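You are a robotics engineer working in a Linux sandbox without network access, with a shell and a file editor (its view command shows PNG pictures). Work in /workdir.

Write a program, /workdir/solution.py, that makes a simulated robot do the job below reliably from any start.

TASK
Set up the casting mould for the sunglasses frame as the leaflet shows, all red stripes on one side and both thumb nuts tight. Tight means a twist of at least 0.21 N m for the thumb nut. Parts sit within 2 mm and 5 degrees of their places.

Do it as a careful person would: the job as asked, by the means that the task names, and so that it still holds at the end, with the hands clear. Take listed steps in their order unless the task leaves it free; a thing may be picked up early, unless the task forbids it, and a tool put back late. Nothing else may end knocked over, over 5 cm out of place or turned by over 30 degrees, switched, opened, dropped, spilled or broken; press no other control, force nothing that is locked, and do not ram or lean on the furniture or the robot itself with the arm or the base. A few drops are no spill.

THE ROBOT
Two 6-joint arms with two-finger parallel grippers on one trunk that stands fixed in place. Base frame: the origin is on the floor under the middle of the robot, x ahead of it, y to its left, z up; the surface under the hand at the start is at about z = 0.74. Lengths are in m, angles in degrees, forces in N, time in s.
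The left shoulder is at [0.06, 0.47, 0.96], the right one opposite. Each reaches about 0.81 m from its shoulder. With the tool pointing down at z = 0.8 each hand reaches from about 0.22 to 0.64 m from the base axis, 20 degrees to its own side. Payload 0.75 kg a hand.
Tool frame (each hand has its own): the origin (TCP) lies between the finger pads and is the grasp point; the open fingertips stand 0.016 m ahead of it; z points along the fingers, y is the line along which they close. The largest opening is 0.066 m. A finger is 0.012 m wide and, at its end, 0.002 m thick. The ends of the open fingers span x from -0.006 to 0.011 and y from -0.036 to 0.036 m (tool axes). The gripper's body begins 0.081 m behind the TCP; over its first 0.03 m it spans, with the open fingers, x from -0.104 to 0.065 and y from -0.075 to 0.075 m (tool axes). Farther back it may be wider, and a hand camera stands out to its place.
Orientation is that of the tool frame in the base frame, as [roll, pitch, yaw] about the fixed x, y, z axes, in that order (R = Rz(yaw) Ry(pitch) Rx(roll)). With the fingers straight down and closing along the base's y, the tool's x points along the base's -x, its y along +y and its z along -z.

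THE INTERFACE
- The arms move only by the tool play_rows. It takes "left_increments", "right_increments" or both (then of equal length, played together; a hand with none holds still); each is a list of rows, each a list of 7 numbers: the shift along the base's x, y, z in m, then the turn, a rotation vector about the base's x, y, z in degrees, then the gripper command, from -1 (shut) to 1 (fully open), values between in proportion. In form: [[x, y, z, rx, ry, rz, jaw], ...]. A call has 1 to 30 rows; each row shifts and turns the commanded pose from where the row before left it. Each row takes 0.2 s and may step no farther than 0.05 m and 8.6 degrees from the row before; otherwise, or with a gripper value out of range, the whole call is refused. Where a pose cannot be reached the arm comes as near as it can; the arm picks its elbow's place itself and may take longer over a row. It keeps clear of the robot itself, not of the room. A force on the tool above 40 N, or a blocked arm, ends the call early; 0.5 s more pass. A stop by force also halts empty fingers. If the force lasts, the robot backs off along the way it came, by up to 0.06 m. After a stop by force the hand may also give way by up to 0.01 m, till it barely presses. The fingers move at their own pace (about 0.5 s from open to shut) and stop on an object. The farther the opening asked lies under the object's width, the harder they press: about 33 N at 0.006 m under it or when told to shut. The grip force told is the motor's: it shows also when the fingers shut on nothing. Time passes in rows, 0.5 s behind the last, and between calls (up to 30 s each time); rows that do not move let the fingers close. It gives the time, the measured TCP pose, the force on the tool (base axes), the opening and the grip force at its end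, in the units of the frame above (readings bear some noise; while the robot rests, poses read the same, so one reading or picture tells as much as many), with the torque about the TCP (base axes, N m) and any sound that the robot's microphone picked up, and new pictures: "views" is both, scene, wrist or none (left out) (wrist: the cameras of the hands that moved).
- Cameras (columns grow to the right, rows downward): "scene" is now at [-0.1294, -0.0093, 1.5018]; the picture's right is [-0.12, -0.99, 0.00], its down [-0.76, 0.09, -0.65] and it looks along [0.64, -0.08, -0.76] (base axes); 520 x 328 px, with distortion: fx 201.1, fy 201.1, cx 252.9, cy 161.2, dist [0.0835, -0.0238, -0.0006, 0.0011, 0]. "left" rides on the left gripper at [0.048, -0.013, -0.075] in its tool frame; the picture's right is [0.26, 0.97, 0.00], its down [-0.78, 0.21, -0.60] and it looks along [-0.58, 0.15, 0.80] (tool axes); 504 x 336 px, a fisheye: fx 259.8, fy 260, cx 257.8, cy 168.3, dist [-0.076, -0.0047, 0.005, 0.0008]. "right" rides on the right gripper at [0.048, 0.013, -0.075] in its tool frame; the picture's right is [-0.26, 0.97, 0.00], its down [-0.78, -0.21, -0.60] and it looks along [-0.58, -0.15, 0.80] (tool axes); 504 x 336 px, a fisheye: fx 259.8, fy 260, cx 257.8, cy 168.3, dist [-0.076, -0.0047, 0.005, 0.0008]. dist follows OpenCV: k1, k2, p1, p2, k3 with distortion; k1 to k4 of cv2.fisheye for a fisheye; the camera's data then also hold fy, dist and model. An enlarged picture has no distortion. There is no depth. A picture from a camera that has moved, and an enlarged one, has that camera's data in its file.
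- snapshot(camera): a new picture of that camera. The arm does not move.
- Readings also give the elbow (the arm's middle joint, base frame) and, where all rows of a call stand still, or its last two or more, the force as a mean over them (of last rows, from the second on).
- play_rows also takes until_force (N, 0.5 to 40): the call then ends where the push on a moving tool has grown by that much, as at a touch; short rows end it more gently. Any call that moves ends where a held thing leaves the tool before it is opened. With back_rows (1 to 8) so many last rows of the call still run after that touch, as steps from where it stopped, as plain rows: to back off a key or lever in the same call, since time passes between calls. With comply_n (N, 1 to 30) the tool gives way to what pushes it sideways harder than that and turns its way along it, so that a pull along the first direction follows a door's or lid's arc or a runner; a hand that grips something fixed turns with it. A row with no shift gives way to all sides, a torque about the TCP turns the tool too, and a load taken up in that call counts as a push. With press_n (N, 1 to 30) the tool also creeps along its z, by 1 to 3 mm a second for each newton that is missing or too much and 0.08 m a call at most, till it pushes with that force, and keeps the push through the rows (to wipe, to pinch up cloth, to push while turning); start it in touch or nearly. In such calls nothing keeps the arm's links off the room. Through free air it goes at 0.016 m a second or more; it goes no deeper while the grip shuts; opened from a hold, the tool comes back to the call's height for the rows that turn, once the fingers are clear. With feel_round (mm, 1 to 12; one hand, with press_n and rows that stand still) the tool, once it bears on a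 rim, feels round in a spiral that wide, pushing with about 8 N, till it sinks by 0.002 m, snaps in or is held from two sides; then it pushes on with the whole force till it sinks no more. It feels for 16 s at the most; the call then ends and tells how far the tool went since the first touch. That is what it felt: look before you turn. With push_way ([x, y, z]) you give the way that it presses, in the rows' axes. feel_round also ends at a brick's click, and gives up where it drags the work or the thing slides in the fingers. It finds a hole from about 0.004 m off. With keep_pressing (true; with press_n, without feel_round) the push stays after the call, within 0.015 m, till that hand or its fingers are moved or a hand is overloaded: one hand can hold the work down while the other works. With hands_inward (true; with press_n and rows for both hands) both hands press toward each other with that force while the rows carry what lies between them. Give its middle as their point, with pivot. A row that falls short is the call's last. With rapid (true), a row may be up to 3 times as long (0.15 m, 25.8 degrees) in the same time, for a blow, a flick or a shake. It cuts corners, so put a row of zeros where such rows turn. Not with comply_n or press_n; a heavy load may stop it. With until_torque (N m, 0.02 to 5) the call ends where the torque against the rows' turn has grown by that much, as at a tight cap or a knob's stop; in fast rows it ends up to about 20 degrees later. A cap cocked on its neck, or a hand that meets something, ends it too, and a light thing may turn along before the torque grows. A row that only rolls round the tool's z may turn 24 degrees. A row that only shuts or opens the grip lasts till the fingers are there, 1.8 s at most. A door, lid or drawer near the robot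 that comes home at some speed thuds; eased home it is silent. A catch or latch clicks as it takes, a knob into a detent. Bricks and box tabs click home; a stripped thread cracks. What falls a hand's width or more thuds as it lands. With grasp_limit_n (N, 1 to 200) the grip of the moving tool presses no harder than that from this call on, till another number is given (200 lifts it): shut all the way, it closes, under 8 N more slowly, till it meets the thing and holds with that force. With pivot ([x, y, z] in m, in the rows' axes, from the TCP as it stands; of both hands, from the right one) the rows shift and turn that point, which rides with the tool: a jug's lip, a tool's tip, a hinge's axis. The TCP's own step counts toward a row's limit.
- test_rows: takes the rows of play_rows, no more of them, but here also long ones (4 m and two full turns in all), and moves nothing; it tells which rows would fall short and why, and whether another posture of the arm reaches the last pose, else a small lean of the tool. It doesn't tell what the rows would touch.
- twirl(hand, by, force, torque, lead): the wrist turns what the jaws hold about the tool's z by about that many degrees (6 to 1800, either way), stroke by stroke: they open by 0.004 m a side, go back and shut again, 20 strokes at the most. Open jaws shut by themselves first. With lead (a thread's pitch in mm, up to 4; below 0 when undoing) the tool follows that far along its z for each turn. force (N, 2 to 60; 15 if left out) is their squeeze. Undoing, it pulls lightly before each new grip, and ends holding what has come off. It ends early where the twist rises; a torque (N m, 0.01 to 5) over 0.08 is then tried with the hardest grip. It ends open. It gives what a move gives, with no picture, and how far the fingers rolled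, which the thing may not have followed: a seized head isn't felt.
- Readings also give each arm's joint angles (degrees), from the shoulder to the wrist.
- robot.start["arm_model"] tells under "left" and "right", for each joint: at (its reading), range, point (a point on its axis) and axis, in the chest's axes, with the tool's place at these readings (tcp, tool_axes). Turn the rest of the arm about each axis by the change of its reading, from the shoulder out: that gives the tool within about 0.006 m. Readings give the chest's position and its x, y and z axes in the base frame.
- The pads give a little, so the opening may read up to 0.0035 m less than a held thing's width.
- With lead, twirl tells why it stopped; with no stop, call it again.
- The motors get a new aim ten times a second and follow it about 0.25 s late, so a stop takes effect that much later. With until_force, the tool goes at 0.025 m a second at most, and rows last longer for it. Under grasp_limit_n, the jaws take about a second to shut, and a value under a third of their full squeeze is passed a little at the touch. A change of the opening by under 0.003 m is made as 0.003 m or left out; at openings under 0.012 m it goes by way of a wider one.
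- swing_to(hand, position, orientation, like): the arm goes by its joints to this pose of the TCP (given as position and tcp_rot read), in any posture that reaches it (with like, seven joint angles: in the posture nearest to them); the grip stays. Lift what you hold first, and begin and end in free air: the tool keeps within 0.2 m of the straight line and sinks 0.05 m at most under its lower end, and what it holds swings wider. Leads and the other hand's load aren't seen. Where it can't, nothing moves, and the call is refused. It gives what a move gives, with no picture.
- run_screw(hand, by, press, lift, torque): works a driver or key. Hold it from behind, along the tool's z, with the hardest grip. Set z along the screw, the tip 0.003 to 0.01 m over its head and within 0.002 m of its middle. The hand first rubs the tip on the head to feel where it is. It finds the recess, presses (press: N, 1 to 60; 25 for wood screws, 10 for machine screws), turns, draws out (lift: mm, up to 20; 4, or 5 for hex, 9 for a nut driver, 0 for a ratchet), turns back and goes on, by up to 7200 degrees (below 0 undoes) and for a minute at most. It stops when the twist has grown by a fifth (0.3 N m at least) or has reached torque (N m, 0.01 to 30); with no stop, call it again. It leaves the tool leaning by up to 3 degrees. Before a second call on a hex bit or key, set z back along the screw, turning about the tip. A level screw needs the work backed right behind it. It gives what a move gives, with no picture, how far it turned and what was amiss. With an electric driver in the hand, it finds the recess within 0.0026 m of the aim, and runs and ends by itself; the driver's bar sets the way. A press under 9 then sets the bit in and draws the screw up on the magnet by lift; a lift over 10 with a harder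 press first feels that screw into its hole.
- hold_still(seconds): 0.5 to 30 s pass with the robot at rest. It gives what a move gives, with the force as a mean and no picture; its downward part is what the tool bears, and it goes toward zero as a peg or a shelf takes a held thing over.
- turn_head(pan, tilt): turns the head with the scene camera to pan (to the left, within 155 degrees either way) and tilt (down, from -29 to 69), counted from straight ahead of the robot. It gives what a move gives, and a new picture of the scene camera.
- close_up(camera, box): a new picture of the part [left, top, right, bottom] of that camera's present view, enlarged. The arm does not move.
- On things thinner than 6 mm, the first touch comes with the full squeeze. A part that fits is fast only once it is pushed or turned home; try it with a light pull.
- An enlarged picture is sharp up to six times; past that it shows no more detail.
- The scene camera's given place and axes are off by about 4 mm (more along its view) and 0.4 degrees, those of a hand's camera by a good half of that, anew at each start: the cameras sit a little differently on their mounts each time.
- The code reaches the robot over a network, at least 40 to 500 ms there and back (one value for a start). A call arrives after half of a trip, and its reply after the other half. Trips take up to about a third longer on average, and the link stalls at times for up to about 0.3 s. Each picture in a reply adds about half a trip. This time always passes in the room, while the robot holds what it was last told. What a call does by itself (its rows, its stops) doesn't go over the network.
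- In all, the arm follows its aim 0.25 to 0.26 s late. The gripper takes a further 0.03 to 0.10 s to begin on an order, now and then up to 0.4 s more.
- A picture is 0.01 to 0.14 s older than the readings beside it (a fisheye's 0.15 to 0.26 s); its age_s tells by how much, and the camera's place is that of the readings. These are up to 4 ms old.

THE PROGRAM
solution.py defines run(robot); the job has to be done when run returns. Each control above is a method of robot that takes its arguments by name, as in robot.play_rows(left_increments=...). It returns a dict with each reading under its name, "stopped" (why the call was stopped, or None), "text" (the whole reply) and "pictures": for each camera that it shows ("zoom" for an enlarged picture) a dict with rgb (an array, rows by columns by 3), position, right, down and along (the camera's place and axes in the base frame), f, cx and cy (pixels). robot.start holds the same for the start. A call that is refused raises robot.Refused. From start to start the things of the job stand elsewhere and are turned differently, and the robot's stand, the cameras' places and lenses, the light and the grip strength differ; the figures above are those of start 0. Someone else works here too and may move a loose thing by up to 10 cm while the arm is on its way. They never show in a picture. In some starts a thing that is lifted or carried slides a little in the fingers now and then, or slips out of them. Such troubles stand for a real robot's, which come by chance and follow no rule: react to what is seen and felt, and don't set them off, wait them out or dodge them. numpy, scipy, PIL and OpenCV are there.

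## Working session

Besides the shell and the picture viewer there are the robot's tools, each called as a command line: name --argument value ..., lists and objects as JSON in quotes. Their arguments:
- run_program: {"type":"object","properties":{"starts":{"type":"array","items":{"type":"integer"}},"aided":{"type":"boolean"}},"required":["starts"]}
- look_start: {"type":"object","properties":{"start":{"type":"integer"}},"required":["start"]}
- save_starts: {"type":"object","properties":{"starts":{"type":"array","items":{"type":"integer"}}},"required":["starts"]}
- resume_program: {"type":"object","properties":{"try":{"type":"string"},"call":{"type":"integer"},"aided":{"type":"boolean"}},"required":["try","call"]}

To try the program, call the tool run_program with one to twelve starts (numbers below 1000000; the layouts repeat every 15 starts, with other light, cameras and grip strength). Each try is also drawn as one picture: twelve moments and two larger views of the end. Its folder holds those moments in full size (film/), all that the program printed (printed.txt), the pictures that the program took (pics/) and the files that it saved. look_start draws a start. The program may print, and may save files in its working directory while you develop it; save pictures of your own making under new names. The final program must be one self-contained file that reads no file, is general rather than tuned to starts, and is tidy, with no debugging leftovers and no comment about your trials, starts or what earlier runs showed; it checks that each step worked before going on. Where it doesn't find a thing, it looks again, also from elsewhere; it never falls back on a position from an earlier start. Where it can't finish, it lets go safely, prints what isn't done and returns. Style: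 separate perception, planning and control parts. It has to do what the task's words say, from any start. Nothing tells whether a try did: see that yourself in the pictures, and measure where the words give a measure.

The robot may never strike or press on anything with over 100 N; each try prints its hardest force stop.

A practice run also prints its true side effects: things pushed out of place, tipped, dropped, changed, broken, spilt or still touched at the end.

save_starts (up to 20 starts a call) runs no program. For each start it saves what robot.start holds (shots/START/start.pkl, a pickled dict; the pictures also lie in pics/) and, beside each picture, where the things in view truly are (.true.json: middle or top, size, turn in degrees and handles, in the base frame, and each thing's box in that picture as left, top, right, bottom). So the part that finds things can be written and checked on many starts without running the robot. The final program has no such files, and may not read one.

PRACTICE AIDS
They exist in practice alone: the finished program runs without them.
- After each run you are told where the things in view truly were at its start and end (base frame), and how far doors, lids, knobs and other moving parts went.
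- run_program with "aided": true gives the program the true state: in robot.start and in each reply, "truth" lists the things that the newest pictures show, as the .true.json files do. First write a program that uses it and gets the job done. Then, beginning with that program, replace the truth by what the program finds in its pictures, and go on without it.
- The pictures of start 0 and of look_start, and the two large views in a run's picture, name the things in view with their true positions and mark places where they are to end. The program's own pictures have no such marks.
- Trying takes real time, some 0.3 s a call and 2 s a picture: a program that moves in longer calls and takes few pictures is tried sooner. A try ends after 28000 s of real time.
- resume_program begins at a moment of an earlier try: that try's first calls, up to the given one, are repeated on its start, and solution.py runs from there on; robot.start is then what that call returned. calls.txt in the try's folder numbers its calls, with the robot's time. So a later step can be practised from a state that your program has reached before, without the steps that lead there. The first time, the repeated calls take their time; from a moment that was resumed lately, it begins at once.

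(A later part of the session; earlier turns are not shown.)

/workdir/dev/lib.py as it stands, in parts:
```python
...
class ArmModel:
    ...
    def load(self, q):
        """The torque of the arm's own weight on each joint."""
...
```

```bash
cd /workdir; cat src/d_vision.py
```

```text
# ======================================================================================
# Perception
# ======================================================================================

class Picture:
    """One picture with its lens, its camera's pose and whatever of the hand stands in it."""

    def __init__(self, data, pose, blockers=()):
        self.data, self.pose, self.blockers = data, pose, list(blockers)
        self.rgb = cv2.GaussianBlur(data["rgb"].astype(np.float32), (0, 0), 0.7)
        self.size = np.array(self.rgb.shape[1::-1])
        self.focal = np.array([data["f"], data.get("fy", data["f"])])
        self.centre = np.array([data["cx"], data["cy"]])

    @property
    def eye(self):
        return self.pose[:3, 3]

    def tints(self):
        """Redness, blueness and brightness, as logarithms, and whether the red is burnt out."""
        logs, burnt = np.log(self.rgb + 8), np.clip((self.rgb[..., 0] - 244) / 8, 0, 1)
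        return np.dstack([logs[..., 0] - logs[..., 1], logs[..., 2] - logs[..., 1], logs.mean(2), burnt])

    def free_of(self, bodies):
        """One where none of the bodies stands in the picture, else zero."""
        free = np.ones(self.size[::-1], np.float32)
        for solid, pose in bodies:
            for piece in solid.pieces:
                corners = apply(pose, piece)
                depth = (corners - self.eye) @ self.pose[:3, 2] - 0.02
                ahead, behind = corners[depth > 0], corners[depth <= 0]
                share = depth[depth > 0, None, None] / (depth[depth > 0, None, None] - depth[depth <= 0, None])
                cut = (ahead[:, None] + share * (behind - ahead[:, None])).reshape(-1, 3)
                if len(ahead):
                    cv2.fillConvexPoly(free, cv2.convexHull(self.pixels(np.r_[ahead, cut]).astype(np.int32)), 0)
        return cv2.erode(free, np.ones((7, 7)))

    def grain(self):
        """The direction of the edges, as a doubled angle, weighted by how clear they are."""
        across, down = (cv2.Sobel(self.rgb, cv2.CV_32F, *order, scale=1 / 8) for order in ((1, 0), (0, 1)))
        doubled = np.dstack([(across ** 2 - down ** 2).sum(2), 2 * (across * down).sum(2)])
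        return doubled / ((across ** 2 + down ** 2).sum(2, keepdims=True) + 25)

    def pixels(self, points):
        local = (points - self.eye) @ self.pose[:3, :3]
        xy, z = local[..., :2], local[..., 2:]
        k = self.data.get("dist")
        if self.data.get("model") == "fisheye":
            r = np.linalg.norm(xy, axis=-1, keepdims=True) + 1e-12
            angle = np.minimum(np.arctan2(r, z), 1.5)
            xy = xy / r * angle * np.polyval([k[3], k[2], k[1], k[0], 1], angle ** 2)
        else:
            xy = xy / np.maximum(z, 1e-4)
            if k is not None:
                r2 = np.minimum((xy ** 2).sum(-1, keepdims=True), 3.0)
                xy = (xy * (np.polyval([k[4], k[1], k[0], 1], r2) + 2 * (xy @ [k[3], k[2]])[..., None])
                      + r2 * [k[3], k[2]])
        return self.centre + self.focal * xy

    def inside(self, pixels, border=3):
        return ((pixels > border) & (pixels < self.size - 1 - border)).all(-1)

    def blocked(self, points, others=()):
        """Which points are hidden by the hand or by other bodies."""
        hidden = np.zeros(len(points), bool)
        for bodies, margin in ((self.blockers, 1.2 * MM), (others, -0.25 * MM)):
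            for solid, pose in bodies:
                back = inverse(pose)
                hidden |= solid.hides(apply(back, points), apply(back, self.eye), margin)
        return hidden

    def sample(self, image, pixels):
        flat = pixels.reshape(-1, 2).astype(np.float32)
        padded = np.resize(flat, (len(flat) // 1024 + 1, 1024, 2))
        values = cv2.remap(image, padded, None, cv2.INTER_LINEAR, borderMode=cv2.BORDER_REPLICATE)
        return values.reshape(-1, *image.shape[2:])[:len(flat)].reshape(pixels.shape[:-1] + image.shape[2:])

    def edge_points(self, bodies, others=(), apart=0.0):
        """The bodies' edge points that show, with their pixels and their normals in the picture."""
        points, ways = [], []
        for k, (solid, pose) in enumerate(bodies):
            eye = apply(inverse(pose), self.eye)
            seen = solid.seen_edges(eye)
            pitch = solid.spacing * MM * self.focal[0] / np.linalg.norm(eye - solid.middle)
            seen = seen[::max(1, int(apart / pitch))]
            world = apply(pose, solid.points[seen])
            keep = np.flatnonzero(self.inside(self.pixels(world)))
            keep = keep[~self.blocked(world[keep], [*bodies[:k], *bodies[k + 1:], *others])]
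            points.append(world[keep])
            ways.append(solid.ways[seen[keep]] @ pose[:3, :3].T)
        points = np.concatenate(points)
        pixels = self.pixels(points)
        along = unit(self.pixels(points + 1e-4 * np.concatenate(ways)) - pixels)
        return points, pixels, along[:, ::-1] * [-1, 1]

    def steps_across(self, pixels, normals, reach):
        """The steps in colour along each normal: how far off each one lies and how strong it is."""
        ticks = np.arange(-reach - 2, reach + 3)
        lines = pixels[:, None] + ticks[:, None] * normals[:, None]
        aside = normals[:, None, ::-1] * [-1, 1]
        profile = self.sample(self.rgb, np.stack([lines - aside, lines, lines + aside])).mean(0)
        slope = np.linalg.norm(profile[:, 2:] - profile[:, :-2], axis=-1) / 2
        before, at, after = slope[:, :-2], slope[:, 1:-1], slope[:, 2:]
        peak = (at >= before) & (at > after) & (at > 1.5)
        offsets = ticks[2:-2] + 0.5 * (before - after) / np.minimum(before - 2 * at + after, -1e-6)
        return offsets * peak, np.minimum(at, 12) * peak


class Match:
    """How a body lies on the edges in pictures: the motion that brought it there and how well it fits."""

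    def __init__(self, motion, information, support, count):
        self.motion, self.information, self.support, self.count = motion, information, support, count


def align(pictures, bodies, anchor, spread, reaches, others=(), local=np.eye(4)):
    """The rigid motion of the bodies, from a first guess on, that lays their edges on those in the pictures.

    `spread` is how far they may be off, along and about the axes of `anchor`.
    `reaches` are the distances in pixels within which edges are sought, round by round.
    """
    prior = np.diag(1 / np.square(spread))
    for reach in reaches:
        now = anchor @ local
        moved = [(solid, now @ inverse(anchor) @ pose) for solid, pose in bodies]
        rows = []
        for picture in pictures:
            points, pixels, normals = picture.edge_points(moved, others, apart=max(3, reach / 2))
            if len(points):
                probes = picture.pixels(points[:, None] + 1e-5 * now[:3, :3].T) - pixels[:, None]
                slide = (probes * normals[:, None]).sum(-1) / 1e-5
                turn = np.cross(apply(inverse(now), points), slide)
                rows.append((np.c_[slide, turn], *picture.steps_across(pixels, normals, reach)))
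        if not rows:
            return Match(np.eye(4), np.zeros((6, 6)), 0.0, 0)
        jacobian, offsets, strengths = map(np.concatenate, zip(*rows))
        step = np.zeros(6)
        for sigma in np.geomspace(reach / 1.5, max(reach / 6, 0.7), 7):
            weights = strengths * np.exp(-0.5 * ((offsets - (jacobian @ step)[:, None]) / sigma) ** 2)
            total = weights.sum(1)
            targets, trust = (weights * offsets).sum(1) / (total + 1e-9), total / (total + 2)
            weighted = jacobian.T * trust / (4 * sigma ** 2)
            information = weighted @ jacobian
            step = np.linalg.solve(information + prior, weighted @ targets - prior @ to_twist(local))
        local = local @ from_twist(step)
    return Match(anchor @ local @ inverse(anchor), information, trust.mean(), len(trust))


def distinct(twists, merit, apart, count):
    """The best few twists that lie apart from each other."""
    chosen = []
    while len(chosen) < count and np.isfinite(merit).any():
        chosen.append(twists[merit.argmax()])
        merit = np.where((np.abs(twists - chosen[-1]) < apart).all(1), -np.inf, merit)
    return np.array(chosen)


def scan(picture, bodies, anchor, spread, others):
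    """A few rough guesses at the bodies' motion, from a random search over the whole spread."""
    points, pixels, normals = picture.edge_points(bodies, others, apart=5)
    if len(points) < 8:
        return []
    some = np.linspace(0, len(points) - 1, min(len(points), 160)).astype(int)
    points, doubled = apply(inverse(anchor), points[some]), normals[some] @ [1, 1j]
    doubled = np.c_[(doubled ** 2).real, (doubled ** 2).imag]
    levers = np.abs(picture.pixels(apply(anchor @ from_twist(np.diag(spread)), points)) - pixels[some]).mean((1, 2))
    chance = np.random.default_rng(0)
    twists, blur = chance.normal(size=(1500, 6)) * spread, max(levers.max() / 3, 1.5)
    while True:
        grain = picture.sample(cv2.GaussianBlur(picture.grain, (0, 0), blur), picture.pixels(apply(anchor @ from_twist(twists), points)))
        merit = (grain * doubled).sum(2).mean(1)
        step = spread * np.minimum(blur / (levers + 1e-9), 0.6)
        best = distinct(twists, merit * np.exp(-0.01 * ((twists / spread) ** 2).sum(1)), spread * 2 * blur / (levers + 1e-9), 6)
        if blur < 2.2:
            return list(from_twist(best[:4]))
        twists, blur = np.r_[best, np.repeat(best, 120, 0) + chance.normal(size=(120 * len(best), 6)) * step], blur / 2


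def fit(pictures, bodies, anchor, spread, others=()):
    """The best match of the bodies within the spread; the first picture guides the search."""
    guesses = [np.eye(4)] + scan(pictures[0], bodies, anchor, spread, others)
    matches = [align(pictures, bodies, anchor, spread, (9, 5, 3), others, guess) for guess in guesses]
    most = max(match.count for match in matches) + 1
    return max(matches, key=lambda match: match.support * (match.count / most) ** 0.3
               - 0.002 * np.sum((to_twist(inverse(anchor) @ match.motion @ anchor) / spread) ** 2))


class Sighting:
    """Where a fixed body was seen to lie in a camera's frame, and how sure that is."""

    def __init__(self, camera, joints, target, picture, anchor, match):
        self.camera, self.joints, self.target = camera, joints, target
        self.anchor = inverse(target.pose) @ anchor
        self.seen = inverse(picture.pose) @ match.motion @ anchor
        loose = np.diag([1 / 0.05 ** 2] * 3 + [1 / 0.3 ** 2] * 3)
        scatter = np.diag([(0.2 * MM) ** 2] * 3 + [(0.08 * DEG) ** 2] * 3)
        self.whiten = np.linalg.inv(np.linalg.cholesky(np.linalg.inv(match.information + loose) + scatter))


class Calibration:
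    """Finds the errors of the joint readings and camera mounts, and the places of the fixed bodies."""

    ARM_SPREAD = np.r_[np.array([1.2, 1.2, 1.2, 3, 3, 3]) * DEG, [0.6 * MM] * 3, [0.25 * DEG] * 3]
    HEAD_SPREAD = np.r_[[6 * MM] * 3, [0.5 * DEG] * 3]

    def __init__(self, models):
        self.models = models
        self.head_errors = np.zeros(6)
        self.sightings = []

    def camera_pose(self, camera, joints):
        """The true pose of a hand's camera at these joint readings, or of the head's at this given pose."""
        if camera == "scene":
            return joints @ from_twist(self.head_errors)
        return self.models[camera].true_pose(joints) @ self.models[camera].mount

    def misfit(self, sighting):
        expected = inverse(self.camera_pose(sighting.camera, sighting.joints)) @ sighting.target.pose
        return sighting.whiten @ to_twist(inverse(sighting.seen) @ expected @ sighting.anchor)

    def find_mount(self, picture, width):
        """Sets a hand's camera on its mount by where it sees the fingertips."""
        model = self.models[picture.camera]
        match = align([Picture(picture.data, model.given_mount)], hand_bodies(np.eye(4), width, None, FINGERTIP),
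                      frame(None, PINCH), np.r_[[4 * MM] * 3, [0.05 * DEG] * 3], (16, 10, 6, 3))
        return (inverse(match.motion) @ model.given_mount)[:3, 3]

    def sight(self, picture, targets, others, doubt):
        """Notes where the picture shows the fixed bodies; its camera may be off by the doubt."""
        picture.pose = self.camera_pose(picture.camera, picture.joints)
        bodies = [thing.body for thing in targets + others]
        picture.pose = inverse(fit([picture], bodies, picture.pose, np.repeat([0.15 * doubt, doubt], 3)).motion) @ picture.pose
        for target in targets:
            anchor = raised(target.pose, 13 * MM)
            match = align([picture], [target.body], anchor, np.repeat([5 * MM, DEG], 3), (4, 2),
                          [thing.body for thing in targets + others if thing is not target])
            if match.count > 40 and match.support > 0.5:
                self.sightings.append(Sighting(picture.camera, picture.joints, target, picture, anchor, match))

    def solve(self):
        targets = list(dict.fromkeys(sighting.target for sighting in self.sightings))
        spread = np.r_[self.ARM_SPREAD, self.ARM_SPREAD, self.HEAD_SPREAD]
        state = np.r_[self.models["right"].errors, self.models["left"].errors, self.head_errors,
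                      [v for target in targets for v in (*target.pose[:2, 3], yaw_of(target.pose))]]
        columns = {"right": range(12), "left": range(12, 24), "scene": range(24, 30)}

        def adopt(x):
            self.models["right"].errors, self.models["left"].errors = x[:12], x[12:24]
            self.head_errors = x[24:30]
            for target, (px, py, yaw) in zip(targets, x[30:].reshape(-1, 3)):
                target.pose = flat_frame(px, py, target.pose[2, 3], yaw)

        jacobians = np.zeros((len(self.sightings), 6, len(state)))
        for turn in range(6):
            adopt(state)
            misfits = np.array([self.misfit(sighting) for sighting in self.sightings])
            for column in range(len(state)) if turn in (0, 3) else ():
                adopt(state + 1e-6 * (np.arange(len(state)) == column))
                for k, sighting in enumerate(self.sightings):
                    if column in columns[sighting.camera] or (column - 30) // 3 == targets.index(sighting.target):
                        jacobians[k, :, column] = (self.misfit(sighting) - misfits[k]) / 1e-6
            trust = 1 / np.sqrt(1 + (misfits ** 2).sum(1) / 12) ** (0.5 if turn < 2 else 1)
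            rows = np.vstack([np.concatenate(jacobians * trust[:, None, None]), np.eye(30, len(state)) / spread[:, None]])
            wanted = -np.r_[(misfits * trust[:, None]).ravel(), state[:30] / spread]
            state = state + np.linalg.lstsq(rows, wanted, rcond=None)[0]
        adopt(state)


class Cameras:
    """Takes pictures and gives them their true camera poses."""

    def __init__(self, robot, hands, calibration):
        self.robot, self.hands, self.calibration = robot, hands, calibration
        self.latest = dict(robot.start["pictures"])

    def picture(self, camera, data, width=None):
        if camera == "scene":
            joints = camera_frame(data)
            blockers = [body for hand in self.hands.values() for body in hand_bodies(hand.pose, hand.width)]
        else:
            hand = self.hands[camera]
            joints = hand.model.joints_at(data)
            blockers = hand_bodies(hand.model.true_pose(joints), width or hand.width)
        picture = Picture(data, self.calibration.camera_pose(camera, joints), blockers)
        picture.camera, picture.joints = camera, joints
        return picture

    def wide(self, camera):
        self.latest[camera] = self.robot.snapshot(camera=camera)["pictures"][camera]
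        return self.picture(camera, self.latest[camera])

    def close(self, camera, points, border=6):
        """An enlarged picture that holds these points."""
        if camera == "scene":
            pose = self.calibration.camera_pose(camera, camera_frame(self.latest[camera]))
        else:
            pose = self.calibration.camera_pose(camera, self.hands[camera].q)
        lens = Picture(self.latest[camera], pose)
        pixels = lens.pixels(np.atleast_2d(points)).clip(0, lens.size)
        shape = lens.size / lens.size[0] if camera == "scene" else np.ones(2)
        half = np.minimum(max(((np.ptp(pixels, axis=0) / 2 + border) / shape).max(), 36) * shape, lens.size / 2)
        middle = np.clip((pixels.min(0) + pixels.max(0)) / 2, half, lens.size - half)
        corners = [int(round(v)) for v in (*(middle - half), *(middle + half))]
        return self.picture(camera, self.robot.close_up(camera=camera, box=corners)["pictures"]["zoom"])
```

```bash
cd /workdir; cat src/e_survey.py
```

```text
class TableMap:
    """The scene picture laid flat on the table, with its tints counted from the table's own."""

    CELL, CORNER, CELLS = 2.5 * MM, np.array([0.15, -0.8]), (360, 600)

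    def __init__(self, picture):
        self.picture = picture
        self.places = self.CORNER + self.CELL * np.moveaxis(np.indices(self.CELLS), 0, -1)
        tints = self.tints_at(0, 0)
        middle = tints[(np.abs(self.places - [0.55, -0.05]) < [0.2, 0.42]).all(-1)]
        counts, *bins = np.histogram2d(middle[:, 0], middle[:, 1], 100, [(-0.6, 0.6)] * 2)
        peak = np.unravel_index(ndimage.gaussian_filter(counts, 1.5).argmax(), counts.shape)
        self.tint = np.median(middle[np.hypot(middle[:, 0] - bins[0][peak[0]], middle[:, 1] - bins[1][peak[1]]) < 0.04], axis=0)
        regions, _ = ndimage.label(ndimage.binary_opening(likeness(tints - self.tint, "table") > 0.3, iterations=2))
        self.bare = regions == np.bincount(regions[regions > 0]).argmax()
        self.top = self.covered_by(self.places[self.bare])

    def covered_by(self, points):
        """The cells within the points' convex hull."""
        cells = np.round((points[:, 1::-1] - self.CORNER[::-1]) / self.CELL).astype(np.int32)
        return cv2.fillConvexPoly(np.zeros(self.CELLS, np.uint8), cv2.convexHull(cells), 1) > 0

    def tints_at(self, height, white):
        points = np.dstack([self.places, np.full(self.CELLS, TABLE + height)])
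        return self.picture.sample(self.picture.tints, self.picture.pixels(points)) - np.float32(white)

    def rectangles(self, colour, height, size, count=1):
        """The poses on the table of the patches of this colour that are most like a rectangle of this size."""
        patch = likeness(self.tints_at(height, self.tint), colour) * self.top
        cells = np.round(np.array(size) / self.CELL).astype(int) | 1
        found, merits = [], []
        for yaw in np.arange(-180, -90 if size[0] == size[1] else 0, 2):
            turn = cv2.getRotationMatrix2D((300, 180), -yaw, 1) + [[0, 0, 50], [0, 0, 170]]
            turned = cv2.warpAffine(patch, turn, (700, 700))
            inner, outer = (cv2.boxFilter(turned, -1, (cells[::-1] + grow).tolist(), normalize=False) for grow in (0, 8))
            merit = inner / cells.prod() - (outer - inner) / ((cells + 8).prod() - cells.prod())
            for _ in range(count):
                _, best, _, spot = cv2.minMaxLoc(merit)
                cv2.circle(merit, spot, int(cells.min()), 0, -1)
                found.append([*(self.CORNER + self.CELL * (cv2.invertAffineTransform(turn) @ [*spot, 1])[::-1]), yaw * DEG])
                merits.append(best)
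        merits = np.where(np.array(merits) > 0.12, merits, -np.inf)
        return [flat_frame(x, y, TABLE, yaw) for x, y, yaw in distinct(np.array(found), merits, [min(size), min(size), np.inf], count)]

    def uprights(self, bolster, things):
        """The wall at the table's right edge and the leaflet that stands behind the bolster."""
        x, y = np.moveaxis(self.places - bolster[:2, 3], -1, 0)
        edge = self.places[self.top & (np.abs(x) < 0.1), 1].min()
        found = [Thing(Solid(20).prism(box(1400, 100, 0, 0, -50), 0, 700).finish(), flat_frame(0.3, edge, TABLE, 0), colours=COLOURS)]
        covered = ~self.bare & (x > 0.06) & (x < 0.36) & (np.abs(y) < 0.45)
        for thing in things:
            covered &= ~self.covered_by(apply(thing.pose, 1.1 * thing.solid.corners))
        regions, count = ndimage.label(ndimage.binary_opening(covered, np.ones((21, 21))))
        if count:
            foot = self.places[regions == np.bincount(regions[regions > 0]).argmax()] / MM
            foot = foot[ConvexHull(foot).vertices]
            found.append(Thing(Solid(20).loft([(foot, 0), (foot + [50, 0], 320)]).finish(), frame(None, UP * TABLE), colours=COLOURS))
        return found


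def lay_flat(pictures, thing, others, white):
    """Refines a large thing's place, and tells its front from its back by its edges and its stripe."""
    options = []
    for turn in (0, np.pi)[:1 + (thing.solid.stripe is not None)]:
        pose = thing.pose @ frame(rot_z(turn))
        match = fit(pictures, [(thing.solid, pose)], pose, np.r_[5 * MM, 5 * MM, 0.3 * MM, 0.05 * DEG, 0.05 * DEG, 1.5 * DEG], others)
        pose, merit = match.motion @ pose, match.support
        if thing.solid.stripe is not None:
            stripe = apply(pose, thing.solid.stripe + np.outer(np.linspace(-20, 20, 9), [MM, 0, 0]))
            merit += np.clip(pictures[0].sample(pictures[0].tints, pictures[0].pixels(stripe))[:, 0].mean() - white[0], 0.2, 0.6)
        options.append((merit, flat_frame(*pose[:2, 3], thing.pose[2, 3], yaw_of(pose))))
    thing.pose = max(options, key=lambda option: option[0])[1]


class Volume:
    """How much each cell of the space over a patch of the table looks like a colour, in the enlarged pictures of it."""

    CELL, LAYERS = 1.25 * MM, 64

    def __init__(self, pictures, whites, low, high, colour, known):
        self.corner, self.shape = np.r_[low, TABLE], np.r_[((high - low) / self.CELL).astype(int), self.LAYERS]
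        alike = [thing.body for thing in known if colour in thing.colours or thing.solid.radius < 0.05]
        total = np.zeros((self.LAYERS, *self.shape[:2], 2), np.uint8)
        for picture in pictures:
            free = picture.free_of(picture.blockers + alike) * (1 - 0.6 * picture.tints[..., 3])
            image = np.uint8(10 * np.dstack([free * likeness(picture.tints - whites[picture.camera], colour), free]) + 0.5)
            lens = np.r_[np.c_[np.diag(picture.focal), picture.centre], [UP]] @ inverse(picture.pose)[:3]
            for k, layer in enumerate(total):
                plane = np.c_[[0, self.CELL, 0, 0], [self.CELL, 0, 0, 0], [*(self.corner + UP * k * self.CELL), 1]]
                cv2.add(layer, cv2.warpPerspective(image, lens @ plane, layer.shape[1::-1], flags=cv2.WARP_INVERSE_MAP), layer)
        self.belief = np.dstack([layer[..., 0] / (layer[..., 1] + np.float32(8)) for layer in total])
        self.floor = np.full(self.shape[:2], TABLE)
        for thing in [thing for thing in known if thing.solid.radius > 0.11]:
            corners = apply(thing.pose, thing.solid.pieces[0])
            outline = cv2.convexHull(np.round((corners - self.corner)[:, 1::-1] / self.CELL).astype(np.int32))
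            under = cv2.fillConvexPoly(np.zeros(self.shape[:2], np.uint8), outline, 1) > 0
            self.floor[under] = np.maximum(self.floor[under], corners[:, 2].max())

    def cells(self, points):
        return tuple(np.moveaxis(((points - self.corner) / self.CELL + 0.5).astype(int).clip(0, self.shape - 1), -1, 0))

    def merit(self, kind, poses):
        """How well the part, at each pose, is filled with its colour and bounded by something else."""
        inner, outer = (self.belief[self.cells(apply(poses, points))].mean(1) for points in kind.probes)
        return inner - 0.6 * outer

    def peaks(self, kind, count):
        """The places where a part of this kind may be."""
        sizes = np.ptp(kind.probes[0], axis=0)
        width = max(int(sizes[:2].min() * 0.7 / self.CELL), 3)
        layers = np.ascontiguousarray(self.belief[..., 2::2])
        peak = cv2.blur(layers, (width, width)) - 0.6 * cv2.blur(layers, (3 * width, 3 * width))
        heights = TABLE + self.CELL * np.arange(2, self.LAYERS, 2) - self.floor[..., None]
        peak *= (heights > 1 * MM) & (heights < kind.height + 10 * MM)
        cells = np.argwhere((peak == peak.max(2, keepdims=True)) & (peak > 0.06))
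        places = self.corner + (cells * [1, 1, 2] + [0, 0, 2]) * self.CELL
        return distinct(places, peak[tuple(cells.T)], [max(kind.solid.radius, 10 * MM)] * 2 + [1], count)

    def settled(self, kind, poses, lifts):
        points = apply(poses, kind.solid.cloud[::len(kind.solid.cloud) // 70])
        floors = self.floor[self.cells(points)[:2]]
        return shifted(poses, UP * (lifts * (floors.min(1) > TABLE) - (points[..., 2] - floors).min(1))[:, None])

    def guesses(self, kind, place, chance):
        """Poses near a place that suit the colours, their merits, and whether they stand (0), lie (1) or lean (2)."""
        seeds = [(rot_z(yaw) @ rest[:3, :3], lift, min(k, 1)) for k, rest in enumerate(kind.rests)
                 for lift in (0, -7 * MM, 7 * MM)[:1 + 2 * (k == 0)]
                 for yaw in np.arange(0, 360, 360 if kind.round and abs(rest[2, 2]) > 0.99 else 30) * DEG]
        seeds += [(axes, 0, 2) for axes in Rotation.random(60, chance).as_matrix()]
        axes, lifts, sorts = map(np.array, zip(*seeds))
        centres, tries = np.tile(place, (len(seeds), 1)), 24
        for step in (1, 0.7, 0.5, 0.35, 0.25, 0.15, 0.1):
            jolts = chance.normal(size=(len(seeds), tries, 6)) * step * (np.arange(tries) > 0)[:, None]
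            jolts[..., 3:5] *= (sorts == 2)[:, None, None]
            poses = from_twist((jolts * np.repeat([0.3 * kind.solid.radius, 0.2], 3)).reshape(-1, 6))
            poses[:, :3, :3] = poses[:, :3, :3] @ np.repeat(axes, tries, 0)
            poses[:, :3, 3] += np.repeat(centres, tries, 0) - poses[:, :3, :3] @ kind.probes[0].mean(0)
            poses = self.settled(kind, poses, np.repeat(lifts, tries))
            merits = self.merit(kind, poses).reshape(-1, tries)
            best = poses[merits.argmax(1) + tries * np.arange(len(seeds))]
            axes, centres = best[:, :3, :3], apply(best, kind.probes[0].mean(0)[None])[:, 0]
        return best, merits.max(1), sorts


def apart(kind, pose, others):
    """How far a part at one pose is from being at each of the others, by its farthest point."""
    ends = kind.solid.middle + kind.solid.radius * np.r_[np.eye(3), -np.eye(3)][2::3 if kind.round else 1]
    alike = kind.alike[::ROUND] if kind.round else kind.alike
    return np.linalg.norm(apply(others, ends)[:, None] - apply(pose @ alike, ends), axis=-1).max(-1).min(-1)


def levelled(kind, pose):
    """The pose, set right if it is nearly one in which the part rests."""
    ups = np.einsum("aij,rj->ari", (pose @ kind.alike)[:, :3, :3], kind.rests[:, 2, :3]).reshape(-1, 3)
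    up, middle = ups[ups[:, 2].argmax()], frame(None, apply(pose, kind.solid.middle))
    return middle @ frame(rotation(np.cross(up, UP))) @ inverse(middle) @ pose if up[2] > np.cos(4 * DEG) else pose


def pick_out(kind, count, volume, pictures, known, chance):
    """Up to so many parts of one kind, those that the pictures show best."""

    def judged(pose, spread):
        middle = apply(pose, kind.solid.middle)
        views = [picture for picture in pictures if picture.inside(picture.pixels(middle)) and not picture.blocked(middle[None])[0]]
        near = [thing.body for thing in known if thing.solid.distance(apply(inverse(thing.pose), middle[None]), 0.04) < 0.04]
        match = align(views, [(kind.solid, pose)], frame(None, middle), np.array(spread) * np.repeat([MM, DEG], 3), (14, 8, 4, 2), near)
        pose = match.motion @ pose
        askew = np.arccos((pose @ kind.alike)[:, 2, 2].max().clip(-1, 1))
        return (match.support * match.count / (match.count + 20) * (len(views) > 1) + 0.5 * volume.merit(kind, pose[None])[0]
                - 0.02 * min(askew / (20 * DEG), 1) - 0.03 * (askew > 100 * DEG)), pose

    guesses = [volume.guesses(kind, place, chance) for place in volume.peaks(kind, count + (7 if kind.colour == "pale" else 4))]
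    least = 0.45 * min(sorted((merits.max() for _, merits, _ in guesses), reverse=True)[:count], default=0)
    options, found = [], []
    for poses, merits, sorts in guesses:
        merits[merits < max(least, merits.max() - 0.2)] = -np.inf
        for sort in [0] * 6 + [1] * 4 + [2] * (20 if kind.cap < kind.height else 5):
            best = np.where(sorts == sort, merits, -np.inf)
            if np.isfinite(best.max()):
                options.append(judged(poses[best.argmax()], [2, 2, 1, 2, 2, 10] if sort < 2 else [2, 2, 2, 8, 8, 8]))
                merits[apart(kind, poses[best.argmax()], poses) < 3 * MM] = -np.inf
    middle = frame(None, kind.solid.middle)
    while options and len(found) < count:
        pose = max(options, key=lambda option: option[0])[1]
        turns = [middle @ frame(np.diag(signs)) @ inverse(middle) for signs in ((1, 1, 1), (1, -1, -1), (-1, 1, -1), (-1, -1, 1))]
        score, pose = max((judged(pose @ turn, [2, 2, 2, 5, 5, 5]) for turn in turns), key=lambda option: option[0])
        thing = Thing(kind.solid, levelled(kind, pose), kind)
        thing.score = score
        found.append(thing)
        options = [option for option in options
                   if np.linalg.norm(apply(option[1], kind.solid.middle) - thing.middle) > min(1.2 * kind.solid.radius, 0.02)]
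    return [thing for thing in found if thing.score > 0.66]


def table_tint(pictures, table):
    """The table's tint as one camera sees it."""
    places = table.places[ndimage.binary_erosion(table.bare, iterations=6)][::7]
    points, tints = np.c_[places, np.full(len(places), TABLE)], []
    for picture in pictures:
        shown = points[picture.inside(picture.pixels(points))]
        tints.append(picture.sample(picture.tints, picture.pixels(shown[~picture.blocked(shown)])))
    return np.median(np.concatenate(tints), axis=0) * np.float32([1, 1, 1, 0])
```

```bash
cd /workdir; cat src/f_plan.py; cat exp/a.py exp/common.py dev/harness.py
```

```text
# ======================================================================================
# Planning
# ======================================================================================

def clearance(bodies, obstacles, limit):
    """The least distance between the bodies and the obstacles or the table, up to the limit."""
    if obstacles:
        middles = np.array([apply(pose, solid.middle) for solid, pose in obstacles])
        radii = np.array([solid.radius for solid, _ in obstacles])
    for solid, pose in bodies:
        corners = apply(pose, solid.corners)
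        limit = min(limit, corners[:, 2].min() - TABLE)
        near = np.linalg.norm(middles - apply(pose, solid.middle), axis=1) - radii - solid.radius < limit if obstacles else ()
        for (other, place), close in zip(obstacles, near):
            if close and limit > 0:
                there = apply(inverse(place), corners)
                apart = np.maximum(there.min(0) - other.boxes[:, 1], other.boxes[:, 0] - there.max(0)).max(1).min()
                if apart < limit:
                    limit = other.distance(there, limit)
                    limit = solid.distance(apply(inverse(pose) @ place, other.cloud), limit)
    return limit


def arm_bodies(model, q, width):
    points, _, tool = model.true_chain(q)
    along = unit(points[2] - points[3])
    across = unit(np.cross(UP, along))
    return hand_bodies(tool, width, PALM) + [(FOREARM, frame(np.c_[across, np.cross(along, across), along], points[3])),
                                             (UPPER_ARM, frame(rot_z(q[0]) @ rot_y(q[1]), model.shoulder))]


class Grip:
    """The tool's pose in a part's frame, the point that pinches, and the line along which the part is so wide.

    A grip that has been taken is never just as planned, and may come nearer the table by its slack.
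    """

    def __init__(self, pose, point, line, width, cost=0.0, slack=0.0):
        self.pose, self.point, self.line, self.width, self.cost, self.slack = pose, point, line, width, cost, slack

    def squeezed(self, held, flat=True):
        """The part's pose in the tool's frame, once the fingers have centred it and, as a rule, laid it flat against them."""
        place = apply(held, apply(self.pose, self.point))
        turn = rotation(np.cross(held[:3, :3] @ self.line, [0, 1, 0]) * flat)
        return frame(turn, place * [1, 0, 1]) @ frame(None, -place) @ held

    def opening(self, spare):
        return np.clip(self.width + 2 * spare, 12.5 * MM, OPEN)


@functools.cache
def grips_of(kind):
    """Each pinch, pitched all round the line along which the fingers close, with their middle or a corner.

    A pinch close to a part's underside would hold only its edge from that side, and is left out.
    """
    grips = []
    pitches = np.r_[-180:-60:10, -60:61:5, 70:180:10] * DEG
    for (rank, (place, bearing, width)), pitch, roll, swapped, along in itertools.product(
            enumerate(kind.pinches), pitches, kind.rolls, (0, 1)[:1 + (len(kind.turns) == 1)], (0, -2.5, 2.5)[:3 - 2 * kind.large]):
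        square = rot_z(bearing * DEG - np.pi / 2 + np.pi * swapped)
        axes = square @ rot_x(roll * DEG) @ rot_y(np.pi + pitch)
        point = PINCH + [along * MM, 0, 0]
        if np.cos(pitch) > 0 or place[2] > 2.5:
            grips.append(Grip(frame(axes, np.array(place) * MM - axes @ point), point, square[:, 1], width * MM,
                              0.08 * rank + 0.1 * abs(along) + 0.06 * abs(roll) + 0.2 * np.sin(pitch) ** 2))
    return grips


def strain(model, poses):
    """How awkward tool poses are for an arm; without end where it can't take them."""
    q = model.joints_for(poses)
    leeway = model.leeway(q)
    cost = (np.maximum(1 - leeway / (np.array([10, 10, 25, 40, 20, 25]) * DEG), 0) ** 2).sum(-1) + (q[..., 3] / 2) ** 2
    grazing = np.maximum(0.9 + poses[..., 2, :3] @ unit(PINCH - model.given_mount[:3, 3]), 0)
    cost += 0.6 * (1 + poses[..., 2, 2]) + 3 * poses[..., 2, 1] ** 2 + 2 * grazing ** 2
    for pose in model.shunned:
        near = np.linalg.norm(poses[..., :3, 3] - pose[:3, 3], axis=-1) < 0.09
        cost += 0.5 * near * np.exp((np.sum(poses[..., :3, :3] * pose[:3, :3], axis=(-2, -1)) - 3) / (25 * DEG) ** 2)
    return np.where(leeway.min(-1) > 0, cost, np.inf)


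def way_in(tool):
    """The steepest way up between the fingers."""
    return unit(UP - tool[2, 1] * tool[:3, 1])


class Station:
    """Every way in which either hand can hold a part at one place, each with its cost. Room is checked on demand.

    The hand comes from `lift` above the place, and need not go lower than `slip` above it.
    """

    def __init__(self, models, kind, grips, pose, obstacles, lift=40 * MM, slip=0.0, spare=3 * MM):
        self.models, self.grips, self.poses, self.obstacles = models, grips, pose @ kind.alike, obstacles
        self.lift, self.slip, self.spare, self.checked = lift, slip, spare, set()
        holds = np.array([grip.pose for grip in grips])
        upward = np.einsum("ai,gij->gaj", self.poses[:, 2], holds) + np.outer([grip.slack for grip in grips], np.eye(4)[3])[:, None]
        usable = (upward[..., 2] < -0.45) & (np.abs(upward[..., 1]) < 0.55)
        usable[usable] = (upward[usable] @ np.c_[PALM.corners, np.ones(len(PALM.corners))].T).min(1) > TABLE + 2 * MM
        grip, turn = np.nonzero(usable)
        tools = self.poses[turn] @ holds[grip]
        self.costs = np.full((len(models), *usable.shape), np.inf, np.float32)
        for costs, model in zip(self.costs, models):
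            costs[usable] = 0.7 * strain(model, tools) + 0.3 * strain(model, raised(tools, lift))

    def is_sound(self, arm, grip):
        """Whether the cheapest hold with this arm and grip is known to have room; if not, it is looked into."""
        index = arm, grip, self.costs[arm, grip].argmin()
        if index in self.checked:
            return True
        model, tool, room = self.models[arm], self.poses[index[2]] @ self.grips[grip].pose, 3 * MM
        for height in (self.slip or self.grips[grip].slack, 0.2 * self.lift, 0.5 * self.lift, self.lift):
            if room > 0:
                q = model.joints_for(shifted(tool, height * way_in(tool)))
                room = clearance(arm_bodies(model, q, self.grips[grip].opening(self.spare)), self.obstacles, room)
        self.costs[index] += np.inf if room < 0.3 * MM else 0.8 * (1 - room / (3 * MM)) ** 2 + 1.5 * self.catches(tool, self.grips[grip])
        self.checked.add(index)
        return False

    def catches(self, tool, grip):
        """Whether the fingers, if they come a little low, would shut on what the part rests on."""
        shut, wide = (clearance(hand_bodies(raised(tool, self.slip - 1.5 * MM), width, None), self.obstacles, 1 * MM)
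                      for width in (grip.width - 1.4 * MM, grip.opening(self.spare)))
        return shut < 0 < wide

    def pose_for(self, arm, grip):
        return self.poses[self.costs[arm, grip].argmin()]


class InHand(Station):
    """A part that one hand already holds, by the first of the grips."""

    def __init__(self, arm, grips):
        self.poses, self.costs = np.eye(4)[None], np.full((2, len(grips), 1), np.inf, np.float32)
        self.costs[arm, 0] = 0

    def is_sound(self, arm, grip):
        return True


class Move:
    """A part's way from one place to the next in one grip."""

    def __init__(self, side, grip, start, end, final, cost):
        self.side, self.grip, self.start, self.end, self.final, self.cost = side, grip, start, end, final, cost


def cheapest_path(costs):
    """The cheapest way from the first stop to the second, with its cost."""
    total, before = dijkstra(np.where(np.isfinite(costs), costs, 0), indices=0, return_predecessors=True)
    path = [1]
    while np.isfinite(total[1]) and path[0] != 0:
        path.insert(0, before[path[0]])
    return path, total[1]


def first_move(stations, grips):
    """The first move on the cheapest way from the first station to the second, by way of the others."""
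    extra = np.tile([grip.cost + 0.6 for grip in grips], 2).astype(np.float32)
    holds = np.array([station.costs.min(2).ravel() for station in stations])
    legs = np.array([(holds + (hold + extra)).min(1) for hold in holds])
    while True:
        path, cost = cheapest_path(legs)
        if not np.isfinite(cost):
            return None
        choices = [divmod((holds[a] + holds[b] + extra).argmin(), len(grips)) for a, b in zip(path, path[1:])]
        doubtful = next((stop for leg, choice in enumerate(choices) for stop in path[leg:leg + 2]
                         if not stations[stop].is_sound(*choice)), None)
        if doubtful is None:
            arm, grip = choices[0]
            return Move(SIDES[arm], grips[grip], *(stations[stop].pose_for(arm, grip) for stop in path[:2]), len(path) == 2, cost)
        holds[doubtful] = stations[doubtful].costs.min(2).ravel()
        legs[doubtful] = legs[:, doubtful] = (holds + (holds[doubtful] + extra)).min(1)


def open_spots(models, table, things, radius):
    """Places on the table with room to set a part down and take it anew, for both hands and for each."""
    taken = np.zeros(table.CELLS, bool)
    for thing in things:
        taken |= table.covered_by(apply(thing.pose, thing.solid.corners))
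    room, rim = (ndimage.distance_transform_edt(free) * table.CELL for free in (~taken, table.top))
    room = np.minimum(room, rim + 25 * MM) * (rim > radius + 25 * MM)
    merit, spots = np.interp(room - radius, [0, 0.012, 0.05], [-1, 0.012, 0.05]) - 0.3 * np.maximum(0.33 - table.places[..., 0], 0), []
    for near, arms in (((0.33, -0.02), [0, 1]), ((0.35, -0.14), [0]), ((0.38, -0.42), [0]), ((0.35, 0.1), [1])):
        reach = np.max([np.linalg.norm(table.places - models[arm].shoulder[:2], axis=-1) for arm in arms], axis=0)
        cost = 0.2 * np.linalg.norm((table.places - near) * [0.5, 1], axis=-1) + 0.5 * np.maximum(reach - 0.56, 0)
        spots.append(table.places.reshape(-1, 2)[(merit - cost).argmax()])
    return spots


def plan_move(models, thing, grips, start, seat, obstacles, spots):
    """The next move on a part's way to its seat, or without a seat to an open spot."""
    kind = thing.kind

    def stop_at(spot, rest, yaw):
        station = Station(models, kind, grips, flat_frame(*spot, TABLE, yaw) @ rest, obstacles)
        station.costs += 0.15 + 0.6 * (seat is None and rest[2, 2] < 0.99)
        return station

    def stops():
        if kind.large:
            return [Station(models, kind, grips, thing.pose if thing.home is None else thing.home, obstacles)]
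        return [stop_at(spot, rest, yaw) for spot in spots() for rest in kind.rests
                for yaw in np.arange(0, 360, 360 if kind.round and abs(rest[2, 2]) > 0.99 else 20) * DEG]

    if seat is None:
        moves = [first_move([start, stop], grips) for stop in stops()]
        return min(filter(None, moves), key=lambda move: move.cost, default=None)
    ends = [start, Station(models, kind, grips, seat, obstacles, kind.entry + 20 * MM, kind.slip, 2.5 * MM)]
    move = first_move(ends, grips)
    return move if move and move.cost < 3 else first_move(ends + stops(), grips)


def turning_stroke(models, nut, obstacles):
    """The arm, and the poses of the tool in the nut's frame, for a clockwise turn of up to 320 degrees."""
    step, options = 7.5 * DEG, []
    upright = -np.arctan2(PINCH[0], PINCH[2] + ArmModel.HAND)
    for model, lean in itertools.product(models, upright + np.array([0, 10, -10, 17, -17, 25, -25, 33, -33]) * DEG):
        axes = [rot_z(-step * k) @ rot_y(np.pi + lean) for k in range(96)]
        holds = np.array([frame(each, UP * (1.5 + 5 * abs(np.sin(lean))) * MM - each @ PINCH) for each in axes])
        q = model.joints_for(nut @ holds)
        free = (model.leeway(q) > np.array([3, 2, 9, 60, 12, 5]) * DEG).all(1) & (np.abs(q - np.roll(q, 1, 0)).max(1) < 4 * step)
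        for k in np.flatnonzero(free[:48]):
            free[k::48] = clearance(arm_bodies(model, q[k], 40 * MM), obstacles, 0.5 * MM) >= 0.5 * MM
        for run in ndimage.find_objects(ndimage.label(free)[0]):
            options.append((len(holds[run][:44]) * (1 - abs(lean) / (50 * DEG)), model.side, holds[run][:44]))
    merit, *stroke = max(options, key=lambda option: option[0], default=[0])
    if merit < 5:
        raise Trouble("no hand can turn the thumb nut")
    return stroke


class Passage:
    """Finds free ways for an arm and for what it carries."""

    ROOM = 18 * MM

    def __init__(self, model, width, carried, obstacles):
        self.model, self.width, self.carried, self.obstacles = model, width, carried, obstacles

    def room(self, q, limit=ROOM):
        bodies = [(solid, self.model.true_pose(q) @ held) for solid, held in self.carried]
        return clearance(arm_bodies(self.model, q, self.width) + bodies, self.obstacles, limit)

    def rise(self, pose):
        """How far the tool has to rise from here to be in the open."""
        best, most = 0.0, -np.inf
        for height in np.arange(0, 0.111, 0.01):
            q = self.model.joints_for(raised(pose, height))
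            room = self.room(q)
            if self.model.leeway(q)[2] > -8 * DEG and room > most + 1 * MM:
                best, most = height, room
            if most >= self.ROOM - 1 * MM:
                break
        return best

    def route(self, start, goal, wanted=ROOM):
        """Joint angles to pass through, with the wanted room where that can be had."""
        ends = [(self.model.forward(q)[:3, 3], 0.8 * self.room(q)) for q in (start, goal)]

        def is_free(q):
            place = self.model.forward(q)[:3, 3]
            needed = min(wanted, *(room + 8 * wanted * np.linalg.norm(place - end) for end, room in ends))
            return needed <= 0 or self.room(q, needed) >= needed

        backs = np.array([(-3, 1, 2), (-7, 3, 4), (-13, 6, 7), (-20, 12, 8), (-30, 22, 8), (-40, 40, 0)]) * DEG
        stops = np.array([start, goal] + [q + [0, shoulder, elbow, 0, wrist, 0] for shoulder, elbow, wrist in backs
                                          for q in (start, goal, (start + goal) / 2)])
        stops[2:] = np.clip(stops[2:], self.model.LOW, self.model.HIGH)
        lengths = np.abs(stops[:, None] - stops) @ [0.7, 0.7, 0.4, 0.25, 0.25, 0.15]
        costs, known = lengths + 0.05, set()
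        while True:
            path, cost = cheapest_path(costs)
            if not np.isfinite(cost):
                if wanted > 5 * MM:
                    return self.route(start, goal, wanted / 2)
                raise Trouble("there is no free way for the %s arm" % self.model.side)
            leg = next((leg for leg in zip(path, path[1:]) if leg not in known), None)
            if leg is None:
                return stops[path[1:]]
            known.add(leg)
            if not all(map(is_free, np.linspace(*stops[list(leg[::-1])], int(lengths[leg] / 0.02) + 3))):
                costs[leg] = np.inf


def viewpoint(model, target, distance, obstacles, chance):
    """A random safe pose of the tool from which its camera has the target in clear view."""
    heading = np.arctan2(*(target - model.shoulder)[1::-1])
    ray = np.array([-0.36, 0.1 if model.side == "left" else -0.1, 0.93])
    for more in np.linspace(0, 0.1, 500):
        turn, lean, spin = chance.uniform([-50, -20, -100], [50, 40, 100]) * DEG
        axes = tool_axes(heading + turn, lean, spin)
        pose = frame(axes, target - axes @ (model.mount[:3, 3] + ray * (distance + more)))
        q = model.joints_for(pose)
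        bodies = arm_bodies(model, q, OPEN)
        if (model.leeway(q).min() > 6 * DEG and abs(q[3]) < 100 * DEG and clearance(bodies, obstacles, 0.04) >= 0.04
                and clearance(bodies, [], 0.1) >= 0.1):
            return pose
    return None
def body(J,r):
    try:
        if not J.bolster: J.prepare()
        J.assemble()
    except Trouble as t: r.note('FAILED',t)
    J.attempt(J.clear_hands,times=3)
    r.note('DONE' if not J.steps_left() else 'NOT DONE %s'%[LEAFLET.index(s) for s in J.steps_left()])
import sys,pickle,json,os; sys.path.insert(0,'/workdir/dev')
from rec import guarded
import harness
def run(robot): guarded(robot,lambda r:body(harness.start(r,globals()),r))
import traceback,pickle,json,sys,numpy as np,cv2,glob
def over(P,bodies,others=()):
    im=P.data['rgb'].copy();_,uv,_=P.edge_points(bodies,others)
    for u,v in uv: im[int(round(v)),int(round(u))]=(255,0,255)
    return im
def saver(G,r):
    names={id(v):k for k,v in G.items() if isinstance(v,G['Kind']) or isinstance(v,G['Solid']) or isinstance(v,type) and v.__module__==G['Job'].__module__}
    names.update({id(v.solid):k+'.solid' for k,v in G.items() if isinstance(v,G['Kind'])})
    class P(pickle.Pickler):
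        def persistent_id(s,o): return 'robot' if o is r else names.get(id(o))
    return P
def loader(G,r,path):
    class U(pickle.Unpickler):
        def persistent_load(s,k): return r if k=='robot' else G[k[:-6]].solid if k.endswith('.solid') else G[k]
    return U(open(path,'rb')).load()
def start(r,G):
    globals().update({k:G[k] for k in('MM','DEG','apply','inverse','to_twist','frame','rot_z','rotation_vector','Job','Hand','Thing','Move','Match')})
    P=saver(G,r)
    def save(J):
        pic=J.table.picture;pic.__dict__.pop('grain',None)
        P(open('state_%04d.pk'%r.n,'wb')).dump(J);r.note('STATE',r.n)
    Job.save=save
    def report(s,what,thing=None,*a):
        out=[]
        for x in a:
            if isinstance(x,Match): out.append('sup %.2f n %d'%(x.support,x.count))
            elif isinstance(x,Move):
                q=[s.models[x.side].joints_for(p@x.grip.pose)/DEG for p in(x.start,x.end)];lean=[np.arccos(np.clip(-(p@x.grip.pose)[2,2],-1,1))/DEG for p in(x.start,x.end)]
                out.append('%s cost %.2f w%.0f final %s lean %.0f>%.0f q %s end %s'%(x.side,x.cost,x.grip.width/MM,x.final,*lean,q[1].round(0),(x.end[:3,3]/MM).round(0)))
            elif isinstance(x,np.ndarray) and x.shape==(6,): out.append('%s %s'%(x[:3]/MM,x[3:]/DEG))
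            elif isinstance(x,Exception) and not isinstance(x,G['Trouble']): out.append('BUG %r %s'%(x,' < '.join('%s:%d'%(f.name,f.lineno) for f in traceback.extract_tb(x.__traceback__)[::-1])))
            else: out.append(str(x))
        r.note(' ',what,thing.kind.name if getattr(thing,'kind',None) else '',*out)
        if what in('step','stroke'): save(s)
        if what in('wrench','nut') and r.truth:
            if what=='wrench': r.snapshot(camera='left' if thing.step[1]<0 else 'right')
            r.note('YAW',*['%s %d'%(t['name'][:5],t['yaw']) for t in r.truth if t['name'][:5] in('cover','clamp') or 'nut' in t['name'] and t['centre'][2]>.79 and abs(t['centre'][1]-thing.middle[1])<.04])
        if what in('seat','nut') and r.truth: truth(r,s,thing.kind)
    G['Workplace'].report=report
    fit=G['fit']
    def fit_(pictures,bodies,anchor,spread,others=(),**k):
        m=fit(pictures,bodies,anchor,spread,others,**k);who=sys._getframe(1).f_code.co_name
        if who not in('sight','lay_flat','survey'):
            t=to_twist(inverse(anchor)@m.motion@anchor);r.note('     fit',who,'mm',t[:3]/MM,'deg',t[3:]/DEG,'sup %.2f n %d'%(m.support,m.count))
            ims=[over(P,[(s,m.motion@p) for s,p in bodies],others) for P in pictures[:3]];r.show(who,np.hstack([np.pad(i,((0,504-len(i)),(0,0),(0,0))) for i in ims]))
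        return m
    G['fit']=fit_;nu=Hand.nudge
    def nudge(s,goal,point,*a,**k):
        q0=s.q;o=nu(s,goal,point,*a,**k);e=s.error(goal,point)
        r.note('       nudge z%.1f'%(apply(goal,point)[2]/MM-740),'err',rot_z(-s.q[0])@e[:3]/MM,e[3:]/DEG,'dq',(s.q-q0)[:3]/DEG,'F',s.force.round(0),'w%.1f'%(s.width/MM))
        r.mark(goal=goal,point=point,q=s.q,aim=s.model.backward(s.command));return o
    Hand.nudge=nudge
    if r.start.get('time',0)>0.5:
        path=open('/workdir/exp/from.txt').read().strip();r.n=int(path[-7:-3]);J=loader(G,r,path);r.note('RESUMED',path);return J
    return Job(r)
def truth(r,J,kind=None):
    B=[t for t in r.truth or() if 'bolster' in t['name']]
    r.note('TRUTH',*['%s %s'%(t['name'][:7],np.round(np.array(t['centre'])*1e3).astype(int)) for t in r.truth or() if kind is None or kind.name.split()[-1] in t['name'] and abs(t['centre'][1]+.07)<.15 or 'bolster' in t['name']])
```

```bash
cd /workdir; ls runs/032_start46 | grep -v -E "^dbg_|^state_"; ls shots | head -30; python3 - <<'E'
import json,glob
for s in range(15):
    fs=sorted(glob.glob('/workdir/shots/%d/pics/*scene*.true.json'%s))
    if not fs: print(s,'none'); continue
    T=json.load(open(fs[0]))
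    T=T if isinstance(T,list) else T.get('things',T)
    out=[]
    for t in T:
        if any(k in t['name'] for k in ('nose',)):
            out.append({k:v for k,v in t.items() if k!='box'})
    print(s,out)
E
```

```text
calls.txt
film
film.png
log.pk
notes.txt
pics
printed.txt
solution.py
0
1
10
11
12
13
14
2
3
4
5
6
7
8
9
0 [{'name': 'nose core', 'centre': [0.569, -0.207, 0.763], 'size': [0.017, 0.02, 0.022], 'yaw': 34.0, 'tilt': 0, 'foot_top_z': [0.752, 0.774]}]
1 [{'name': 'nose core', 'centre': [0.33, -0.366, 0.763], 'size': [0.017, 0.02, 0.022], 'yaw': 4.0, 'tilt': 0, 'foot_top_z': [0.752, 0.774]}]
2 [{'name': 'nose core', 'centre': [0.537, -0.201, 0.763], 'size': [0.017, 0.02, 0.022], 'yaw': -86.0, 'tilt': 0, 'foot_top_z': [0.752, 0.774]}]
3 [{'name': 'nose core', 'centre': [0.498, -0.409, 0.763], 'size': [0.017, 0.02, 0.022], 'yaw': -137.0, 'tilt': 0, 'foot_top_z': [0.752, 0.774]}]
4 [{'name': 'nose core', 'centre': [0.427, -0.344, 0.763], 'size': [0.017, 0.02, 0.022], 'yaw': -124.0, 'tilt': 0, 'foot_top_z': [0.752, 0.774]}]
5 [{'name': 'nose core', 'centre': [0.499, -0.481, 0.747], 'size': [0.017, 0.02, 0.022], 'yaw': 152.0, 'tilt': 90, 'foot_top_z': [0.736, 0.757]}]
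6 [{'name': 'nose core', 'centre': [0.55, -0.42, 0.763], 'size': [0.017, 0.02, 0.022], 'yaw': 111.0, 'tilt': 0, 'foot_top_z': [0.752, 0.774]}]
7 [{'name': 'nose core', 'centre': [0.649, -0.252, 0.747], 'size': [0.017, 0.02, 0.022], 'yaw': -77.0, 'tilt': 90, 'foot_top_z': [0.736, 0.757]}]
8 [{'name': 'nose core', 'centre': [0.655, -0.257, 0.747], 'size': [0.017, 0.02, 0.022], 'yaw': -59.0, 'tilt': 90, 'foot_top_z': [0.736, 0.757]}]
9 [{'name': 'nose core', 'centre': [0.389, -0.471, 0.747], 'size': [0.017, 0.02, 0.022], 'yaw': 150.0, 'tilt': 90, 'foot_top_z': [0.736, 0.757]}]
10 [{'name': 'nose core', 'centre': [0.357, -0.375, 0.763], 'size': [0.017, 0.02, 0.022], 'yaw': -90.0, 'tilt': 0, 'foot_top_z': [0.752, 0.774]}]
11 [{'name': 'nose core', 'centre': [0.467, -0.521, 0.75], 'size': [0.017, 0.02, 0.022], 'yaw': -5.0, 'tilt': 90, 'foot_top_z': [0.74, 0.76]}]
12 [{'name': 'nose core', 'centre': [0.501, -0.228, 0.75], 'size': [0.017, 0.02, 0.022], 'yaw': 140.0, 'tilt': 90, 'foot_top_z': [0.74, 0.76]}]
13 [{'name': 'nose core', 'centre': [0.456, -0.174, 0.75], 'size': [0.017, 0.02, 0.022], 'yaw': -169.0, 'tilt': 90, 'foot_top_z': [0.74, 0.76]}]
14 [{'name': 'nose core', 'centre': [0.468, -0.338, 0.763], 'size': [0.017, 0.02, 0.022], 'yaw': 155.0, 'tilt': 0, 'foot_top_z': [0.752, 0.774]}]
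```

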